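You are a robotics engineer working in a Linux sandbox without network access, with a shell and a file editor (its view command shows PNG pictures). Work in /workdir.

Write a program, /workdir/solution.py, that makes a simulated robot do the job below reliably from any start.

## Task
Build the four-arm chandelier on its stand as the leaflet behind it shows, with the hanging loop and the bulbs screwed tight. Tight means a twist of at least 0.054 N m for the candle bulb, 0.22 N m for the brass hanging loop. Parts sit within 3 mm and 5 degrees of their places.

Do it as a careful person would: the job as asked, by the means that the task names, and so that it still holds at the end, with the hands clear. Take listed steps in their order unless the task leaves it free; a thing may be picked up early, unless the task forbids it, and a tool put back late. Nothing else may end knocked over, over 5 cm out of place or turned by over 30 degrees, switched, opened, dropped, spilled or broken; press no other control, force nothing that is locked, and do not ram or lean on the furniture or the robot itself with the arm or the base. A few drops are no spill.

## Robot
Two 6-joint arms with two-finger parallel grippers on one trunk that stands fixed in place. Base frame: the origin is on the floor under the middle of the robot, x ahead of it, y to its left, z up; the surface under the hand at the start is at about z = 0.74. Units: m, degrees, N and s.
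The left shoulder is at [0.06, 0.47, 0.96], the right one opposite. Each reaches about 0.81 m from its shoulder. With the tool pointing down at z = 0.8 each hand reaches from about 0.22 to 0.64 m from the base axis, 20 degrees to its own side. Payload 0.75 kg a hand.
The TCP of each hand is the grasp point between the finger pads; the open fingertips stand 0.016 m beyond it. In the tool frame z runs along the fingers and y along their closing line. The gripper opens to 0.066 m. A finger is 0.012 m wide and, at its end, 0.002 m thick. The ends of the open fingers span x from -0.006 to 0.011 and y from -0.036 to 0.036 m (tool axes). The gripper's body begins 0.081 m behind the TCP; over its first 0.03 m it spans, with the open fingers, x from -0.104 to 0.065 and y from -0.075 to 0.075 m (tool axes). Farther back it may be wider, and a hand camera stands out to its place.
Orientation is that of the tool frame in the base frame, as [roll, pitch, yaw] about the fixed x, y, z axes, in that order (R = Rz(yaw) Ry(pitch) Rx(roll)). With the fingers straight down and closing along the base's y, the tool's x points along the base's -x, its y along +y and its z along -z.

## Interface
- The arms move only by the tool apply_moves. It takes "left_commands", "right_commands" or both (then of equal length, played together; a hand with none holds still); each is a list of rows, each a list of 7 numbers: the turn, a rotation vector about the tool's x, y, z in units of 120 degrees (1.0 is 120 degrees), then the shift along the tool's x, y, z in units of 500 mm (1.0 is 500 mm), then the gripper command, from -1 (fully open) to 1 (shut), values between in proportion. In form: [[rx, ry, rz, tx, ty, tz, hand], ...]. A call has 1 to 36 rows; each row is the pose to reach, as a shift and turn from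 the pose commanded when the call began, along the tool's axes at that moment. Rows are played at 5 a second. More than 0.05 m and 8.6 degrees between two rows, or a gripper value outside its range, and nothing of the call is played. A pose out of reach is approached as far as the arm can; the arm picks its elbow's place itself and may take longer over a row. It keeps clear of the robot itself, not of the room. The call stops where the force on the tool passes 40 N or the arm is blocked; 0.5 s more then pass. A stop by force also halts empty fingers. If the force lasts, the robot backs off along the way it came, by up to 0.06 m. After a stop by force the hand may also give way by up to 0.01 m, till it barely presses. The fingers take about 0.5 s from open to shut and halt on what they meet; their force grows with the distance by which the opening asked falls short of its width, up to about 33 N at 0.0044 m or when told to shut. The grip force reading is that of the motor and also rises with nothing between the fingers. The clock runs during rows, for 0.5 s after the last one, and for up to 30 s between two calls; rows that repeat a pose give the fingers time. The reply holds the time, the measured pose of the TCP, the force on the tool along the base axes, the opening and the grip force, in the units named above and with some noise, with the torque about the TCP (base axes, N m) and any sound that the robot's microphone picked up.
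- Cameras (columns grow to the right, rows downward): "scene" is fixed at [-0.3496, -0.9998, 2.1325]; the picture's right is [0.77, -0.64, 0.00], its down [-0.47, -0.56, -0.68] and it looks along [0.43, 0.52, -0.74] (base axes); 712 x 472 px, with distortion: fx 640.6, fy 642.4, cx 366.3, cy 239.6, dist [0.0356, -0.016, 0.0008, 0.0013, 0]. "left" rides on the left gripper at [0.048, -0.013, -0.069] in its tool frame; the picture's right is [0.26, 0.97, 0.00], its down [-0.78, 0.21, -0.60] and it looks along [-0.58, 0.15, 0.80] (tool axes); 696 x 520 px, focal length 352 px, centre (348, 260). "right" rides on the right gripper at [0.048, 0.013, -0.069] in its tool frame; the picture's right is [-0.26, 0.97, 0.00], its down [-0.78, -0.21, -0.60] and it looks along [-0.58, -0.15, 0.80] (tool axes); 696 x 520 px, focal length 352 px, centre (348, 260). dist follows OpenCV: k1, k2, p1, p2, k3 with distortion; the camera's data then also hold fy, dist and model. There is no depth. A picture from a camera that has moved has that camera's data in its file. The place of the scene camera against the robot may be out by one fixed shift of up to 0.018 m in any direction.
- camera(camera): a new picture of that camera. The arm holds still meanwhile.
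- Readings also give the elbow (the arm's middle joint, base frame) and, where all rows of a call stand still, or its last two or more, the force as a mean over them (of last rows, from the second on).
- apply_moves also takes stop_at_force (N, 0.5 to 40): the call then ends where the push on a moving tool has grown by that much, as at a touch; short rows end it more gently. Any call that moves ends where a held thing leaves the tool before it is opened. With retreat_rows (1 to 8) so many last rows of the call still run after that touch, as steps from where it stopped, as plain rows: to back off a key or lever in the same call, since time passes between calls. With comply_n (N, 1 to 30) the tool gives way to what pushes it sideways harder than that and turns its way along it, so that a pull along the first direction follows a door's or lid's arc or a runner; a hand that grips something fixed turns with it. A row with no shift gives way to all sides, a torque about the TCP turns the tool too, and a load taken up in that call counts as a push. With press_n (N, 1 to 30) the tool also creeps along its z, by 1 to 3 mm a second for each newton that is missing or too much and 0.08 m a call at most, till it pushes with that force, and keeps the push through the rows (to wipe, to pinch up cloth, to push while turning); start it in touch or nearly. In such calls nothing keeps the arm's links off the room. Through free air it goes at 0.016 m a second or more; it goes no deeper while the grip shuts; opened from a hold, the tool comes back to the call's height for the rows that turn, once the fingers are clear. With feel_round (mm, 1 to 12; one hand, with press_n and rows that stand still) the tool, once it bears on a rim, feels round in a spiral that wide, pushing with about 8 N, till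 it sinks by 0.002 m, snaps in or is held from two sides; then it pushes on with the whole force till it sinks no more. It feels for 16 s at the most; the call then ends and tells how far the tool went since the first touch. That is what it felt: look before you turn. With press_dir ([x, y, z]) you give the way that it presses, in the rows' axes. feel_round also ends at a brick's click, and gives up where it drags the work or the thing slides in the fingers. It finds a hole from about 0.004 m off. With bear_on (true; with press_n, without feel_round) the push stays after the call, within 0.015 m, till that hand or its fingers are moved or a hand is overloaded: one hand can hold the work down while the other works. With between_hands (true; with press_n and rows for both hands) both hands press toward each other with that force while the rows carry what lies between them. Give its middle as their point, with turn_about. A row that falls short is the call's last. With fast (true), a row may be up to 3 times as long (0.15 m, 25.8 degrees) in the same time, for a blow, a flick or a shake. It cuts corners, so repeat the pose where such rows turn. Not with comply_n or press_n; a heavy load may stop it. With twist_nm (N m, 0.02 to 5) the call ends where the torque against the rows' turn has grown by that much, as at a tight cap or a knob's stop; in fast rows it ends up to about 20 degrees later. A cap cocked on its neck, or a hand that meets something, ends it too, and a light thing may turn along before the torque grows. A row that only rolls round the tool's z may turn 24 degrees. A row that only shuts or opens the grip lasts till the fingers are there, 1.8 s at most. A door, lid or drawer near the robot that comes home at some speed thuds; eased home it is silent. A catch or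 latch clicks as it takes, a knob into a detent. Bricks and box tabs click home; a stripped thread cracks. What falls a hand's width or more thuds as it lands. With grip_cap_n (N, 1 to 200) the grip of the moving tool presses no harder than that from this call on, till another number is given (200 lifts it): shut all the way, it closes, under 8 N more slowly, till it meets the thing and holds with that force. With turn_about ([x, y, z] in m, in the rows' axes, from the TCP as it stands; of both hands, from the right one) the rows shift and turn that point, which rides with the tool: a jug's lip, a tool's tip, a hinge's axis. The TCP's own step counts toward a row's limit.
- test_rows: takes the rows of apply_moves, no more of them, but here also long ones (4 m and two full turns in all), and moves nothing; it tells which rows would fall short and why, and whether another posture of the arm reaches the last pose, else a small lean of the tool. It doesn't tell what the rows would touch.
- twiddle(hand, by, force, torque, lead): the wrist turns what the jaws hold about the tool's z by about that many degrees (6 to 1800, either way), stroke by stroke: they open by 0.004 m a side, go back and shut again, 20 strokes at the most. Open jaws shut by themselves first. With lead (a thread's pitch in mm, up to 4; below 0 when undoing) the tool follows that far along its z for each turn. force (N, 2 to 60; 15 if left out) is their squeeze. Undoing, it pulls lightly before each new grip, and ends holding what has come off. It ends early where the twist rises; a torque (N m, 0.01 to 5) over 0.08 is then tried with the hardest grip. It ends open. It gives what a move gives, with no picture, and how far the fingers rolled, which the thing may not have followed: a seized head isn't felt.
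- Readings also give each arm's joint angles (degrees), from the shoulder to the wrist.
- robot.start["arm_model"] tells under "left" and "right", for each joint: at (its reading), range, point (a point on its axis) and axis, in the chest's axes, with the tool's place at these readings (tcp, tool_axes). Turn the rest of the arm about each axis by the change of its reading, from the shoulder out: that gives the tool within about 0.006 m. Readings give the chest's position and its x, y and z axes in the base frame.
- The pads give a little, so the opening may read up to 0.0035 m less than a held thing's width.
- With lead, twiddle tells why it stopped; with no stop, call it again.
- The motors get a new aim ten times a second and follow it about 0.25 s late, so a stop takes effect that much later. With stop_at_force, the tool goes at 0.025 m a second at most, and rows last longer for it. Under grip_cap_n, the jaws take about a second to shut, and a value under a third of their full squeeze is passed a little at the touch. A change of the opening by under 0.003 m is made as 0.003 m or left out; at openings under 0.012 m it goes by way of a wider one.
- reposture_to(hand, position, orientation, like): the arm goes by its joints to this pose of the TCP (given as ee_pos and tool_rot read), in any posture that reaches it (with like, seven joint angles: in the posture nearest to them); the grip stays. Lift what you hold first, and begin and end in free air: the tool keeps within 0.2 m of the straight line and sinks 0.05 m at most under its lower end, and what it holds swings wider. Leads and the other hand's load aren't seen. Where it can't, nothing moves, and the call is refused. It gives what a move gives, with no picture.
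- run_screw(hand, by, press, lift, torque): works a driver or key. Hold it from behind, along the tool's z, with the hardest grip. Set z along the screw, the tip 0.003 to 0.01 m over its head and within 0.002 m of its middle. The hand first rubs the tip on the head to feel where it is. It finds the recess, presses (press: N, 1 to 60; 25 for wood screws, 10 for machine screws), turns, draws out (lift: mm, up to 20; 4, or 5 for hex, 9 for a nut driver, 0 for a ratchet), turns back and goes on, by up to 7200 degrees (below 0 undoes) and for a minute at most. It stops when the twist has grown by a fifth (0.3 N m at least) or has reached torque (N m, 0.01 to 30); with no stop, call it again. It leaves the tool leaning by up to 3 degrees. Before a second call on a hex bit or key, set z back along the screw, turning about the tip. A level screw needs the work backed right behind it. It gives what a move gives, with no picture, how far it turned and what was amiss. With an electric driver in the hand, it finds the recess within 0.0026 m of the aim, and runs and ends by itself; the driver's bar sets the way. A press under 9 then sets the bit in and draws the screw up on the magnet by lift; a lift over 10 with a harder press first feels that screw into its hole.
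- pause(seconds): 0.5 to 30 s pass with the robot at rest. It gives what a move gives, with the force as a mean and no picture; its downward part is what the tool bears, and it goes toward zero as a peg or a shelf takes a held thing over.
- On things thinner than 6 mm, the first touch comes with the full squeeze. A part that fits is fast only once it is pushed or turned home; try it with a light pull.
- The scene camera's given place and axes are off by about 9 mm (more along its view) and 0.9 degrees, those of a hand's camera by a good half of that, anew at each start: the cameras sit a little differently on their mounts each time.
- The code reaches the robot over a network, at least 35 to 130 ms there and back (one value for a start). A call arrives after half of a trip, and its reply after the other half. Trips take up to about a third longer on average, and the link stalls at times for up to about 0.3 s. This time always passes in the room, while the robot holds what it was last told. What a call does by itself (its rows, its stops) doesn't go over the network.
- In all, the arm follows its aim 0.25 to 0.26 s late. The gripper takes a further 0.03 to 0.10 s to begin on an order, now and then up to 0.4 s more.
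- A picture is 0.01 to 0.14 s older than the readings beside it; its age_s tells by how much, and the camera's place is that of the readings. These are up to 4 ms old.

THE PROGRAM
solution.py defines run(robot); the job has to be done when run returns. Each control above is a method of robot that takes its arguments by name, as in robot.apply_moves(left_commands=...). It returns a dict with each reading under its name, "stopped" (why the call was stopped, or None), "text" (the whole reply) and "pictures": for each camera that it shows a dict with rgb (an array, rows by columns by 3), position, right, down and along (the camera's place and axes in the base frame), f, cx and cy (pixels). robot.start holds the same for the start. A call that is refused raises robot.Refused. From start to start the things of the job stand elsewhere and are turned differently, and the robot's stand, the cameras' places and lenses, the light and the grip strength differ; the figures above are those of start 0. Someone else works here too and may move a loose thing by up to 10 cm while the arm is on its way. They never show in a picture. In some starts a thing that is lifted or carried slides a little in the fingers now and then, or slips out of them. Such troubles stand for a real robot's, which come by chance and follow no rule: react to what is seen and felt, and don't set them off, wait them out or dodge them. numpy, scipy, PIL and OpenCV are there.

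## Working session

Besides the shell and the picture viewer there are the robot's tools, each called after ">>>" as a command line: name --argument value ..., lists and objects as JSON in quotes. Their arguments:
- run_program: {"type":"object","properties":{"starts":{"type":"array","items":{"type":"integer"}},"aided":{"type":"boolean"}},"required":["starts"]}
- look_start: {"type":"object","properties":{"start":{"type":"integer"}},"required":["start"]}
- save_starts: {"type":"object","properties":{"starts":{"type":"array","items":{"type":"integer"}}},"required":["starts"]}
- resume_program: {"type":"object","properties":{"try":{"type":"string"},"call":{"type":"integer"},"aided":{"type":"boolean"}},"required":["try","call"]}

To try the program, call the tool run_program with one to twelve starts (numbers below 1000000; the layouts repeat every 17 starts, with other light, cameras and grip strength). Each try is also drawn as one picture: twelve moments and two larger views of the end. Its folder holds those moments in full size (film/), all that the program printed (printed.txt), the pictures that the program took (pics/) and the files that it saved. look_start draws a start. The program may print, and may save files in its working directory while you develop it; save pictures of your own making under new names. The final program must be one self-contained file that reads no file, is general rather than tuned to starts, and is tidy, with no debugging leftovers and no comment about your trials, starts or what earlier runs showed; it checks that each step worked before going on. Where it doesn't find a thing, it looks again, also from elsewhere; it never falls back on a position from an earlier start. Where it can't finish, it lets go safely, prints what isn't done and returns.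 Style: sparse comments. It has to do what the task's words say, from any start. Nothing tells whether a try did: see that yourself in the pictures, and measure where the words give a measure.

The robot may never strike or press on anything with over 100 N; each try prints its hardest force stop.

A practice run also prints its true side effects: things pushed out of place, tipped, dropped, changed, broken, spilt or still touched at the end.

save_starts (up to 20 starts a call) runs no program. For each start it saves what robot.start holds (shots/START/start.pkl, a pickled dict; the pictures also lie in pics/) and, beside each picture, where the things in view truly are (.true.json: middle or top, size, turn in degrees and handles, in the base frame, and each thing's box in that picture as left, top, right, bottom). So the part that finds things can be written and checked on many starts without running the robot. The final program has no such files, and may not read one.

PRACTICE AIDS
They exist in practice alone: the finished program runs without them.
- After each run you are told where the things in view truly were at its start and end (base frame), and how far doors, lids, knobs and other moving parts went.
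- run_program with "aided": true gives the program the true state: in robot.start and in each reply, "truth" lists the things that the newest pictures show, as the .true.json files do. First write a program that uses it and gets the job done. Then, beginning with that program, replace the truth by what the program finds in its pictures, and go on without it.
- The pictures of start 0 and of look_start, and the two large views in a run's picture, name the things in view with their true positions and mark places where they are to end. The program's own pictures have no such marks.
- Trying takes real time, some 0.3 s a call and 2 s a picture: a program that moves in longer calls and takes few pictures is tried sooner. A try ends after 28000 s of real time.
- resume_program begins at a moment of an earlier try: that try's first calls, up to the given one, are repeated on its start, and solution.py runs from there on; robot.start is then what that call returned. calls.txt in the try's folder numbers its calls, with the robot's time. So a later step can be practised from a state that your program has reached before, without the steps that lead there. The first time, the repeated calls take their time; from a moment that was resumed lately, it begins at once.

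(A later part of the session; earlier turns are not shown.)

View /workdir/tmp/m.jpg

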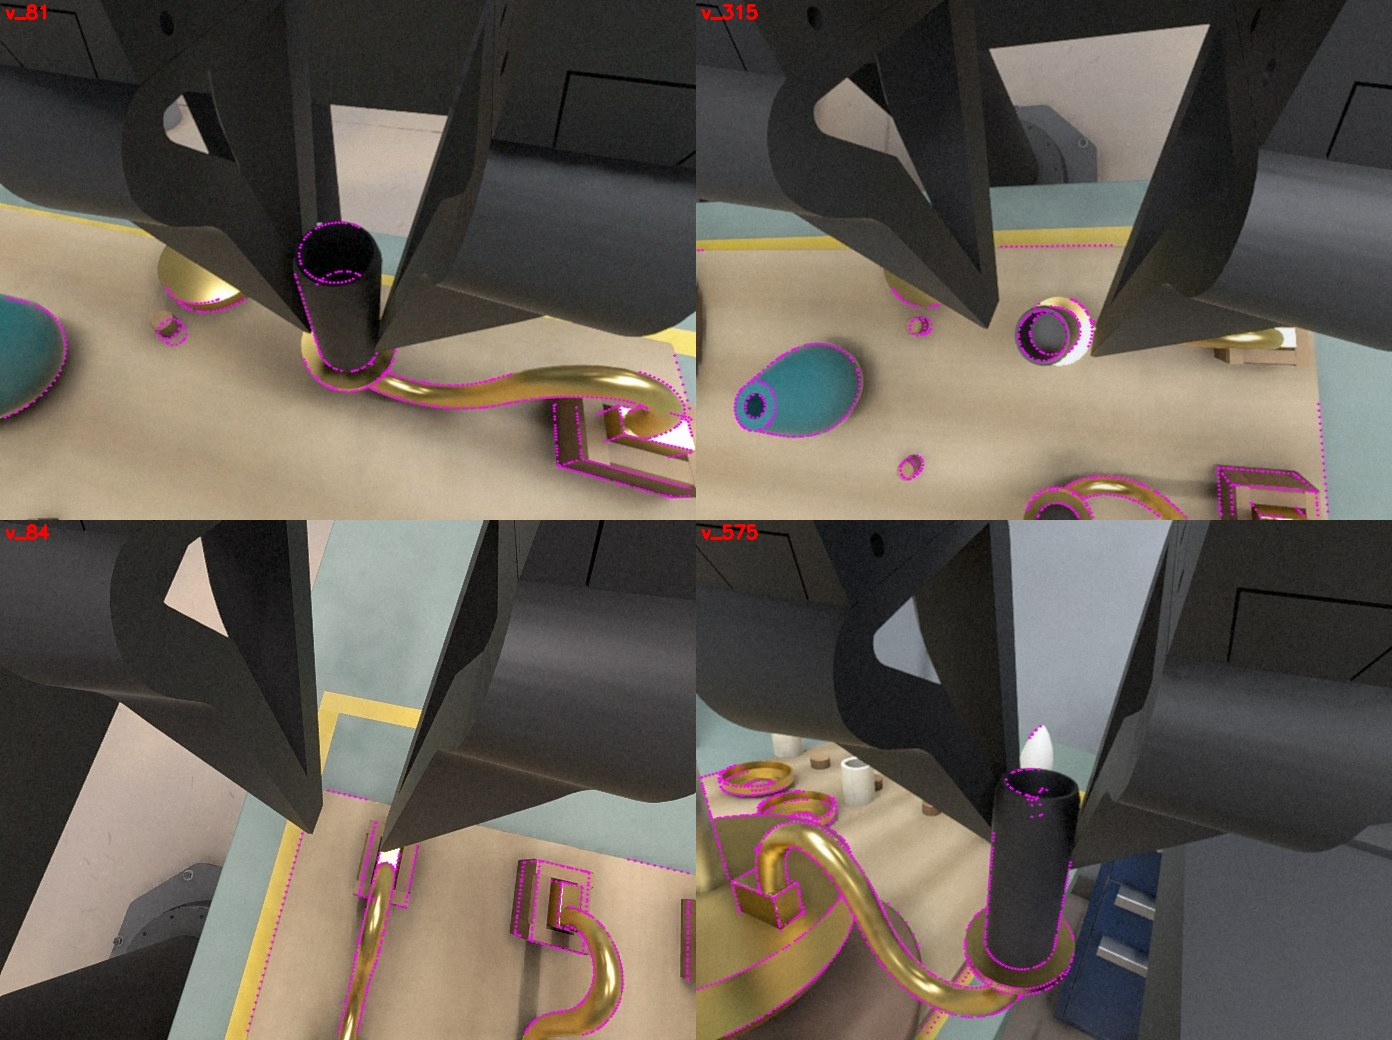

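```bash
cd /workdir; wc -l dev/s*.py dev/dev*.py; cat dev/s80_job.py
```

```text
    84 dev/s00_head.py
   201 dev/s10_solids.py
    64 dev/s15_parts.py
    48 dev/s20_kin.py
    95 dev/s30_pic.py
   376 dev/s40_world.py
   324 dev/s50_find.py
   153 dev/s60_hand.py
   222 dev/s70_plan.py
   396 dev/s80_job.py
   354 dev/s85_job.py
    57 dev/shapes_dev.py
    85 dev/devrun.py
    27 dev/devtools.py
  2486 total


# ---------------------------------------------------------------- the job

# In the leaflet's order: where a part rests in the frame of the body or an arm, and the height of its guide's top.
SEATS = {"arm": ((29, 0, 64.4), 87.3), "plate": ((0, 0, 87.7), 193), "baluster": ((0, 0, 99.7), 193),
         "bead": ((0, 0, 151.7), 193), "loop": ((0, 0, 189.4), 193), "pan": ((91.1, 0, 38.4), 83.4),
         "sleeve": ((91.1, 0, 41.3), 83.4), "bulb": ((91.1, 0, 70.9), 83.4)}
THREAD = 7.8 * MM
SQUEEZE = {"bulb": 15}
# Degrees run in briskly, degrees a step from there on, the rise of the twist that ends a stroke, and the reading
# at which a part is tight with room for the wrist's friction.
TWISTS = {"loop": (1700, 5, 0.12, 0.38), "bulb": (980, 2.5, 0.06, 0.17)}
# An arm goes in with its socket high and against the outer wall of its slot: the other way round it wedges.
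PITCH, OUTWARD = 1.5, 0.8 * MM
# Places of the tool with their yaw and tilt, from which the whole tray and the table round it are seen.
SURVEY = {"left": [((0.42, 0.40, 1.04), -80, -5), ((0.30, 0.30, 1.05), 0, -5), ((0.46, 0.30, 1.04), 10, 0),
                   ((0.36, 0.12, 1.03), 60, -10), ((0.42, 0.10, 1.02), -20, 10), ((0.30, 0.05, 1.04), -10, -5)],
          "right": [((0.42, -0.50, 1.04), 80, -8), ((0.30, -0.42, 1.05), -5, -5), ((0.48, -0.40, 1.04), 0, 0),
                    ((0.40, -0.22, 1.03), -65, -10), ((0.45, -0.16, 1.02), 20, 12), ((0.30, -0.13, 1.05), 10, -5)]}


def note(*words):
    pass


def upright(side, points):
    """Poses of the tool that point straight down and face away from the shoulder."""
    return pose(points, rz(heading(points - SHOULDER[side])) @ DOWN)


def grid(low, high, step=5 * MM):
    return np.mgrid[low[0]:high[0]:step, low[1]:high[1]:step, 0:1].reshape(3, -1).T


class Eyes:
    """Moves the hands through free air and keeps the world up to date."""

    def __init__(self, robot):
        self.world = World()
        self.body, self.tray = self.world.body, self.world.tray
        self.left, self.right = self.hands = [Hand(robot, self.world.belief, side) for side in SHOULDER]
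        self.left.partner, self.right.partner = self.right, self.left
        self.rng = np.random.default_rng(0)
        self.home = {h: upright(h.side, np.array([0.25, -0.42 * MIRROR[h.side], 1.06])) for h in self.hands}

    def room(self, hand, **options):
        return Room(self.world, hand, **options)

    def travel(self, hand, T):
        if not hand.partner.load and T is not self.home[hand]:
            self.park(hand.partner)
        if not hand.exact:
            hand.anchor()
        goal = hand.joints_for(T)
        path = self.room(hand, partner=True).route(goal)
        if path is None:
            self.withdraw(hand)
            path = self.room(hand, partner=True).route(goal)
        if path is None or not hand.follow(path):
            hand.shunned.append(goal)
            self.withdraw(hand)
            raise Trouble("the way is blocked")
        self.feel(hand)

    def park(self, hand):
        if norm(twist_between(hand.pose(), self.home[hand])[:3]) > 0.05:
            self.travel(hand, self.home[hand])

    def withdraw(self, hand):
        """Backs out of a tight place along the freest straight line."""
        T = hand.pose()
        inward = unit((SHOULDER[hand.side] - T[:3, 3]) * [1, 1, 0])
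        ways = unit(np.array([-T[:3, 2], UP - T[:3, 2], UP, inward / 2 - T[:3, 2], inward + UP, inward, -T[:3, 0], T[:3, 0]]))
        steps = np.vstack([ways * length for length in (0.05, 0.03, 0.012)])
        q = hand.joints_for(shifted(T, steps[:, None] * np.linspace(0.1, 1, 8)[:, None]))
        gaps = self.room(hand, partner=True).gap(*hand.balls(q, hand.width, hand.load))
        cost = ((1 - gaps / 0.008).clip(0) ** 2).max(1) - 15 * gaps[:, -1] + np.arange(len(steps)) * 0.04
        hand.slide(shifted(T, steps[(cost + np.minimum(strain(q).max(1) / 5, 9)).argmin()]), 0.015, learn=False)

    def feel(self, hand):
        if hand.load and hand.width < hand.load_width - 4 * MM:
            part, hand.load = hand.load, None
            part.lose()
            hand.jaws(min(hand.load_width + SPARE, OPEN))
            raise Trouble(f"the {part.kind} slipped out of the fingers")

    def viewpoints(self, point, distances=(0.25, 0.33)):
        """Hands and poses from which a point is seen, each from another side."""
        turns = (rz(np.arange(0, 360, 20))[:, None] @ ry(np.arange(-30, 16, 15)) @ DOWN).reshape(-1, 3, 3)
        options, costs, sights = [], [], []
        for hand, distance in product(self.hands, distances):
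            if not hand.load:
                sight = turns @ unit(np.array([-0.42, -0.11 * MIRROR[hand.side], 0.9]))
                T = pose(point - sight * distance - turns @ hand.mount[:3, 3], turns)
                room = self.room(hand, partner=bool(hand.partner.load))
                blocked = room.gap(point - sight[:, None] * np.linspace(0.06, distance, 20)[:, None], 0.0) < 0.01
                costs.append(room.effort([T], OPEN, blocked + 3 * distance + 2 * norm(T[:, :3, 3] - hand.pose()[:3, 3])))
                options += [(hand, t) for t in T]
                sights.append(sight)
        costs, sights = np.concatenate(costs), np.vstack(sights)
        costs += self.rng.random(len(costs)) * 0.3
        while np.isfinite(costs.min()):
            best = costs.argmin()
            yield options[best]
            costs += 3 * ramp(sights @ sights[best], 0.8, 1)

    def view_from(self, hand, T):
        hand.asked = OPEN
        self.travel(hand, T)
        return hand.look()

    def find(self, views, points):
        """Looks for all parts that are not known; what is found shows better where the cameras were."""
        known = None
        for _ in range(3):
            if known != self.world.things():
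                known = self.world.things()
                for view in views:
                    self.world.absorb(view)
                Finder(self.world, views).find(self.world.parts, points)

    def survey(self, jitter=0.0):
        views = {hand: [] for hand in self.hands}
        for hand in self.hands:
            for point, yaw, tilt in SURVEY[hand.side]:
                stray = self.rng.normal(size=3) * jitter
                T = pose(point + stray * [0.03, 0.03, 0], rz(yaw + 25 * stray[2]) @ ry(-tilt) @ DOWN)
                if not hand.load and self.room(hand).effort([T[None]], OPEN)[0] < 4:
                    views[hand].append(self.view_from(hand, T))
        ordered = [view for pair in zip_longest(*views.values()) for view in pair if view]
        if not self.tray.known:
            self.tray.put(pose((0.48, -0.07, TRAY)), spread((50, 40, 0.01), (0.001, 0.001, 1.5)))
            for hand in self.hands:
                hand.cast = colour_cast(views[hand])
            for view in ordered:
                self.world.absorb(view, tray_hint(view, self.tray))
        self.find(ordered, apply(self.tray.pose(), grid((-0.21, -0.56), (0.29, 0.5))))

    def seek(self, kinds):
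        """Looks for the parts of these kinds that are not known: round their last places, then everywhere."""
        def missing():
            return [part for part in self.world.parts if not part.known and part.kind in kinds]

        for part in missing():
            for reach in (0.12, 0.2):
                if not part.known and part.last is not None:
                    point = part.last * [1, 1, 0] + UP * (TRAY + (0.09 if part is self.body else 0.02))
                    views = [self.view_from(*option) for option in islice(self.viewpoints(point), 3)]
                    self.find(views, point + grid((-reach, -reach), (reach, reach)))
            part.confirmed = part.known
        for _ in range(2):
            if missing():
                self.survey(1.0)


class Handling(Eyes):
    """Takes parts and puts them down, watching each step."""

    def grasp(self, hand, part, G, width):
        hold, giver = inv(part.pose()) @ G, part.parent if part.parent in self.hands else None
        hand.asked = min(width + SPARE, OPEN)
        self.travel(hand, backed(G, 0.045))
        plays = [spread(1, 1.5), spread(4, 5)] if giver else [spread((1.5, 1.5, 0), (0, 0, 2)), spread((8, 8, 0), (0, 0, 10))]
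        support = self.world.spot(hand.look(), part, plays)
        moved, G = twist_between(G, part.pose() @ hold), part.pose() @ hold
        note("grasp", part.kind, "support", support, "moved", moved)
        if giver:
            self.feel(giver)
        elif support < (0.25 if part.confirmed else 0.4):
            part.lose()
            raise Trouble(f"the {part.kind} is not where it was")
        if norm(moved[:3]) > 8 * MM:
            raise Trouble(f"the {part.kind} has moved")
        if norm(twist_between(hand.pose(), backed(G, 0.045))[:3]) > 4 * MM:
            hand.slide(backed(G, 0.03))
        hand.slide(backed(G, 0.009), 0.012)
        miss = hand.settle(G, 0.8 * MM, way=G[:3, 2])
        if miss < 5 * MM:
            hand.jaws(0, grip_cap_n=SQUEEZE.get(part.kind, 200))
        note("shut", miss, "width", hand.width, "for", width)
        if miss >= 5 * MM or not -4.5 * MM < hand.width - width < 2 * MM:
            hand.shunned.append(hand.q)
            hand.jaws(min(width + SPARE, OPEN))
            self.withdraw(hand)
            if not giver:
                part.lose()
            raise Trouble(f"the {part.kind} was not gripped well")
        lag = (inv(hand.pose()) @ G)[:3, 3] * [1, 0, 1]
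        part.put(shifted(inv(hold), lag), spread(0.1, 0.1), hand)
        part.loosen(spread((1, 0.25, 1), (0.7, 1.5, 1.5)), np.zeros(3))
        hand.load, hand.load_width, hand.tries, part.confirmed = part, hand.width, 0, False
        if giver:
            self.let_go(giver)
            self.park(giver)

    def pick(self, hand, part, G, width):
        from_ground = part.parent not in self.hands
        self.grasp(hand, part, G, width)
        if from_ground:
            hand.slide(shifted(hand.pose(), UP * LIFT), 0.007)
        self.watch(hand)

    def watch(self, hand):
        """Finds how the load lies in the fingers, also after it has slid."""
        self.feel(hand)
        part, before, view = hand.load, hand.load.value, hand.look()
        plays = [spread((0.4, 0.05, 0.4), (0.2, 0.8, 0.6)), spread((3, 0.3, 4), (1, 8, 5)), spread((4, 0.5, 5), (8, 30, 25))]
        support = self.world.spot(view, part, plays, np.zeros(3))
        note("watch", part.kind, support, twist_between(before, part.value))
        if support < 0.2:
            part.value = before
            self.set_down(hand)
            raise Trouble(f"the {part.kind} is not recognised in the fingers")
        return view

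    def locate(self, view):
        """Follows the chandelier if it has been pushed; False if it is not to be seen near its place."""
        witnesses = [part for part in self.world.things() if part.kind == "arm" and part.parent is self.body] or [self.body]
        plays = [spread((3, 3, 0), (0, 0, 4)), spread((12, 12, 0), (0, 0, 15))]
        note("locate", view.agreement(witnesses))
        return view.agreement(witnesses) > 0.45 or self.world.spot(view, self.body, plays, witnesses=witnesses) >= UNSEEN

    def sight(self, hand, place):
        """Looks at the load and at where it is to go."""
        before = hand.load.value
        if place.final:
            self.body.loosen(spread((0.3, 0.3, 0), (0, 0, 0.4)))
        view = self.watch(hand)
        if place.final and not self.locate(view):
            self.body.lose()
            raise Trouble("the body is not where it was")
        if norm(twist_between(before, hand.load.value) / spread(8, 8)) > 1:
            raise Trouble(f"the {hand.load.kind} has slid in the fingers")

    def let_go(self, hand):
        hand.load, hand.asked, hand.way = None, min(hand.load_width + SPARE + 2 * MM, OPEN), np.zeros(6)
        hand.follow([hand.q] * 3, learn=False)
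        self.withdraw(hand)

    def set_down(self, hand):
        """Lowers a load, however it lies in the fingers, onto the freest spot within reach."""
        part, room = hand.load, self.room(hand, snug=[], partner=True)
        studs = apply(part.value, part.shape.studs)
        turns = pose(R=rz(np.arange(0, 360, 45))[:, None] @ ry(np.array([-45, 0, 45])) @ DOWN).reshape(-1, 4, 4)
        X = apply(turns, np.vstack([studs, UP * 0.018]))
        feet = np.c_[X[..., :2].mean(1), X[..., 2].min(1) - 3 * MM]
        T = shifted(turns, apply(self.tray.pose(), grid((-0.12, -0.36), (0.13, 0.3), 0.04))[:, None] - feet)
        cost = 6 * (1 - ramp(room.gap(apply(T, studs), 0.0), 0, 0.025)) + 30 * (X[..., 2].mean(1) - feet[:, 2])
        cost = room.effort([T, shifted(T, UP * 0.04)], hand.width + SPARE, cost + norm(T[..., :3, 3] - hand.pose()[:3, 3]))
        note("set down", part.kind, cost.min())
        if np.isfinite(cost.min()):
            T = T.reshape(-1, 4, 4)[cost.argmin()]
            self.travel(hand, shifted(T, UP * 0.04))
            hand.slide(shifted(T, -4 * MM * UP), learn=False, stop_at_force=20)
        part.attach(None)
        part.lose()
        self.let_go(hand)

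    def put(self, hand, place, twin, drop):
        """Puts the load in a place and sees that it is there, taking hold again if it has not gone home."""
        part, place = hand.load, Place(place.parent, place.T @ twin, place.entry, place.final)
        self.travel(hand, place.tool(part, place.entry + HOVER))
        self.sight(hand, place)
        hold, width = inv(part.value), hand.load_width + 1.5 * MM
        for attempt in range(3):
            if attempt:
                costs, G = self.room(hand).takes(part.kind, hold[None], np.array([width]), part.pose(), False)
                self.grasp(hand, part, G[0, costs.argmin()], width)
            if place.entry:
                self.insert(hand, place)
            else:
                hand.slide(place.tool(part, 4 * MM))
            hand.slide(place.tool(part, drop - 3 * MM), 7 * MM, learn=False)
            self.feel(hand)
            note("down", part.kind, "height", place.height(part), "drop", drop)
            rest, firm = place.T, True
            if place.final and part.kind in SCREWS:
                firm = self.screw(hand, place)
                rest = place.T @ pose(-UP * THREAD, rz(heading(place.pose()[:3, :3].T @ hand.pose()[:3, 0])))
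                self.body.loosen(spread((2, 2, 0), (0, 0, 4)))
            part.put(rest, spread(0.1, 0.1), place.parent)
            self.let_go(hand)
            if not self.rests(hand, part, place):
                part.lose()
                raise Trouble(f"the {part.kind} is not where it was put")
            if firm and (part.value - rest)[2, 3] < (2.5 * MM if place.entry else np.inf):
                return True
        return False

    def insert(self, hand, place):
        """Tries until the load is seen to be on its guide, and an arm to be home."""
        part, arm = hand.load, hand.load.kind == "arm"
        probe = max(place.entry - (0.007 if arm else 0.011), -0.005)
        for attempt in range(10):
            if place.height(part) > place.entry:
                hand.slide(place.tool(part, place.entry + 8 * MM, PITCH * arm))
                self.sight(hand, place)
                aside = place.pose()[:3, 0] * OUTWARD * arm + rz(137 * attempt) @ [MM * (attempt > 1), 0, 0]
                above = shifted(place.tool(part, place.entry + 3 * MM, PITCH * arm), aside)
                miss = hand.settle(above, 0.35 * MM, tip=part.value[:3, 3])
                if miss > 6 * MM:
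                    break
                hand.slide(shifted(hand.pose(), UP * (probe - place.height(part))), 3.5 * MM, learn=False)
                note("probe", part.kind, attempt, "miss", miss, "depth", place.entry - place.height(part),
                     "off", (inv(place.pose()) @ part.pose())[:2, 3], "w", hand.width - hand.load_width)
            if self.seat(hand, place) if arm else self.sunk(hand, place)[0] > min(4 * MM, place.entry / 2):
                return
            hand.slide(shifted(hand.pose(), UP * (place.entry + HOVER - place.height(part))), learn=False)
            part.loosen(spread((1, 0.3, 1.5), (0.7, 3, 2)), np.zeros(3))
            if place.final:
                place.parent.loosen(spread(0.4, 0.2))
        hand.shunned.append(hand.q)
        if place.final:
            self.body.lose()
        raise Trouble(f"the {part.kind} does not go on")

    def seat(self, hand, place):
        """Pushes an arm down step by step, lifting its socket where it droops; the last of the way it falls."""
        pitch, last = PITCH, 0.0
        for _ in range(7):
            depth, droop = self.sunk(hand, place)
            if not 2.5 * MM < depth < place.entry - 1.8 * MM or 0.014 < depth < last + 1.5 * MM:
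                return depth > 2.5 * MM
            pitch, last = min(pitch + max(droop, 0), 6), depth
            height = max(place.entry - depth - 0.01, -3 * MM)
            hand.slide(shifted(place.tool(hand.load, height, pitch), place.pose()[:3, 0] * OUTWARD), 4 * MM, learn=False)
        return False

    def sunk(self, hand, place):
        """How far the load is on its guide and how it droops; pressed, it gives way in the fingers."""
        self.feel(hand)
        belief, part = self.world.belief, hand.load
        before = belief.state()
        belief.blur(hand.ids[18:], spread(1, 0.3))
        support = self.world.spot(hand.look(), part, [spread((1, 0.3, 1.5), (3, 3, 2)), spread((3, 1, 4), (8, 8, 6))], np.zeros(3))
        depth, droop = place.entry - place.height(part), (place.pose() - part.pose())[2, 0] / DEG
        note("sunk", part.kind, support, "depth", depth, "droop", droop, "off", (inv(place.pose()) @ part.pose())[:2, 3], "w", hand.width - hand.load_width)
        belief.restore(before)
        return depth * (support > 0.25), droop

    def rests(self, hand, part, place):
        """Whether a part that was let go is seen at its place, or higher up on its guide."""
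        rest, views = part.value, self.viewpoints(part.middle(), (0.16, 0.22))
        plays = [spread((0.5, 0.5, 4), (1, 1, 2)), spread((2, 2, 8), (4, 4, 20))]
        if not place.entry:
            plays = [spread((1, 1, 0.3), (1, 1, 4)), spread((6, 6, 0.5), (2, 2, 20))]
        for attempt in range(3):
            view = self.view_from(*next(views)) if attempt else hand.look()
            part.put(rest, spread(0.1, 0.1), place.parent)
            support = self.world.spot(view, part, plays)
            miss = apply(part.value, part.shape.middle) - apply(rest, part.shape.middle)
            note("rests", part.kind, attempt, support, twist_between(rest, part.value))
            if support > 0.38 and (not place.entry or norm(miss[:2]) < 4 * MM and miss[2] > -4 * MM):
                return True
            if place.final:
                self.locate(view)
        return False

    def screw(self, hand, place):
        """Turns the load tight: a first stroke about the thread's axis, then strokes of the wrist alone."""
        part = hand.load
        brisk, step, rise, tight = TWISTS[part.kind]
        angles = np.arange(8, 310, 8)
        sinking = -UP * (2 * MM + angles[:, None] / 360 * SCREWS[part.kind])
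        path = hand.joints_for(shifted(spun(hand.pose(), place.pose()[:3, 3], -angles), sinking))
        path = path[np.cumsum(np.isinf(strain(path))) == 0]
        hand.follow(path, learn=False)
        self.feel(hand)
        turned, wide = 8.0 * len(path), max(hand.load_width + 0.016, 0.05)
        hand.jaws(wide)
        level = grips(part.kind)[0][unease(part.kind, grips(part.kind)[0]).argmin()][2, 3] - THREAD / 2
        axis = pose(place.pose()[:3, 3], rz(heading(-hand.pose()[:, 0]))) @ pose(UP * level, DOWN)
        hand.settle(axis, 0.7 * MM)
        for stroke in range(18):
            roll = MIRROR[hand.side] * hand.q[5]
            back = 180 * ((roll + 165) // 180) if part.kind == "loop" else roll + 155
            hand.roll(-back)
            hand.jaws(0, grip_cap_n=SQUEEZE.get(part.kind, 200))
            if abs(hand.width - hand.load_width) > 4 * MM:
                note("regrip width", hand.width)
                break
            start, angle = hand.q[5], 158 - roll + back
            fast = np.clip(brisk - turned, 0, angle)
            free = all(hand.roll(span, pace, twist_nm=rise) for span, pace in ((fast, 20), (angle - fast, step)) if span > 1)
            turned += abs(hand.q[5] - start)
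            note("stroke", stroke, "turned", turned, "twist", hand.twist, "free", free, "z", hand.pose()[2, 3])
            readings = [hand.twist]
            while (not free or readings[-1] > 0.7 * tight) and abs(hand.q[5]) < 165 and len(readings) < 12:
                hand.roll(step, rest=3)
                readings.append(hand.twist)
                note("  step", hand.twist, "lag", inverse(hand.side, hand.command)[5] - hand.q[5], "q5", hand.q[5], hand.width, hand.pose()[:3, 3])
                if np.mean(readings[-2:]) > tight:
                    return True
            hand.jaws(wide)
        return False
```

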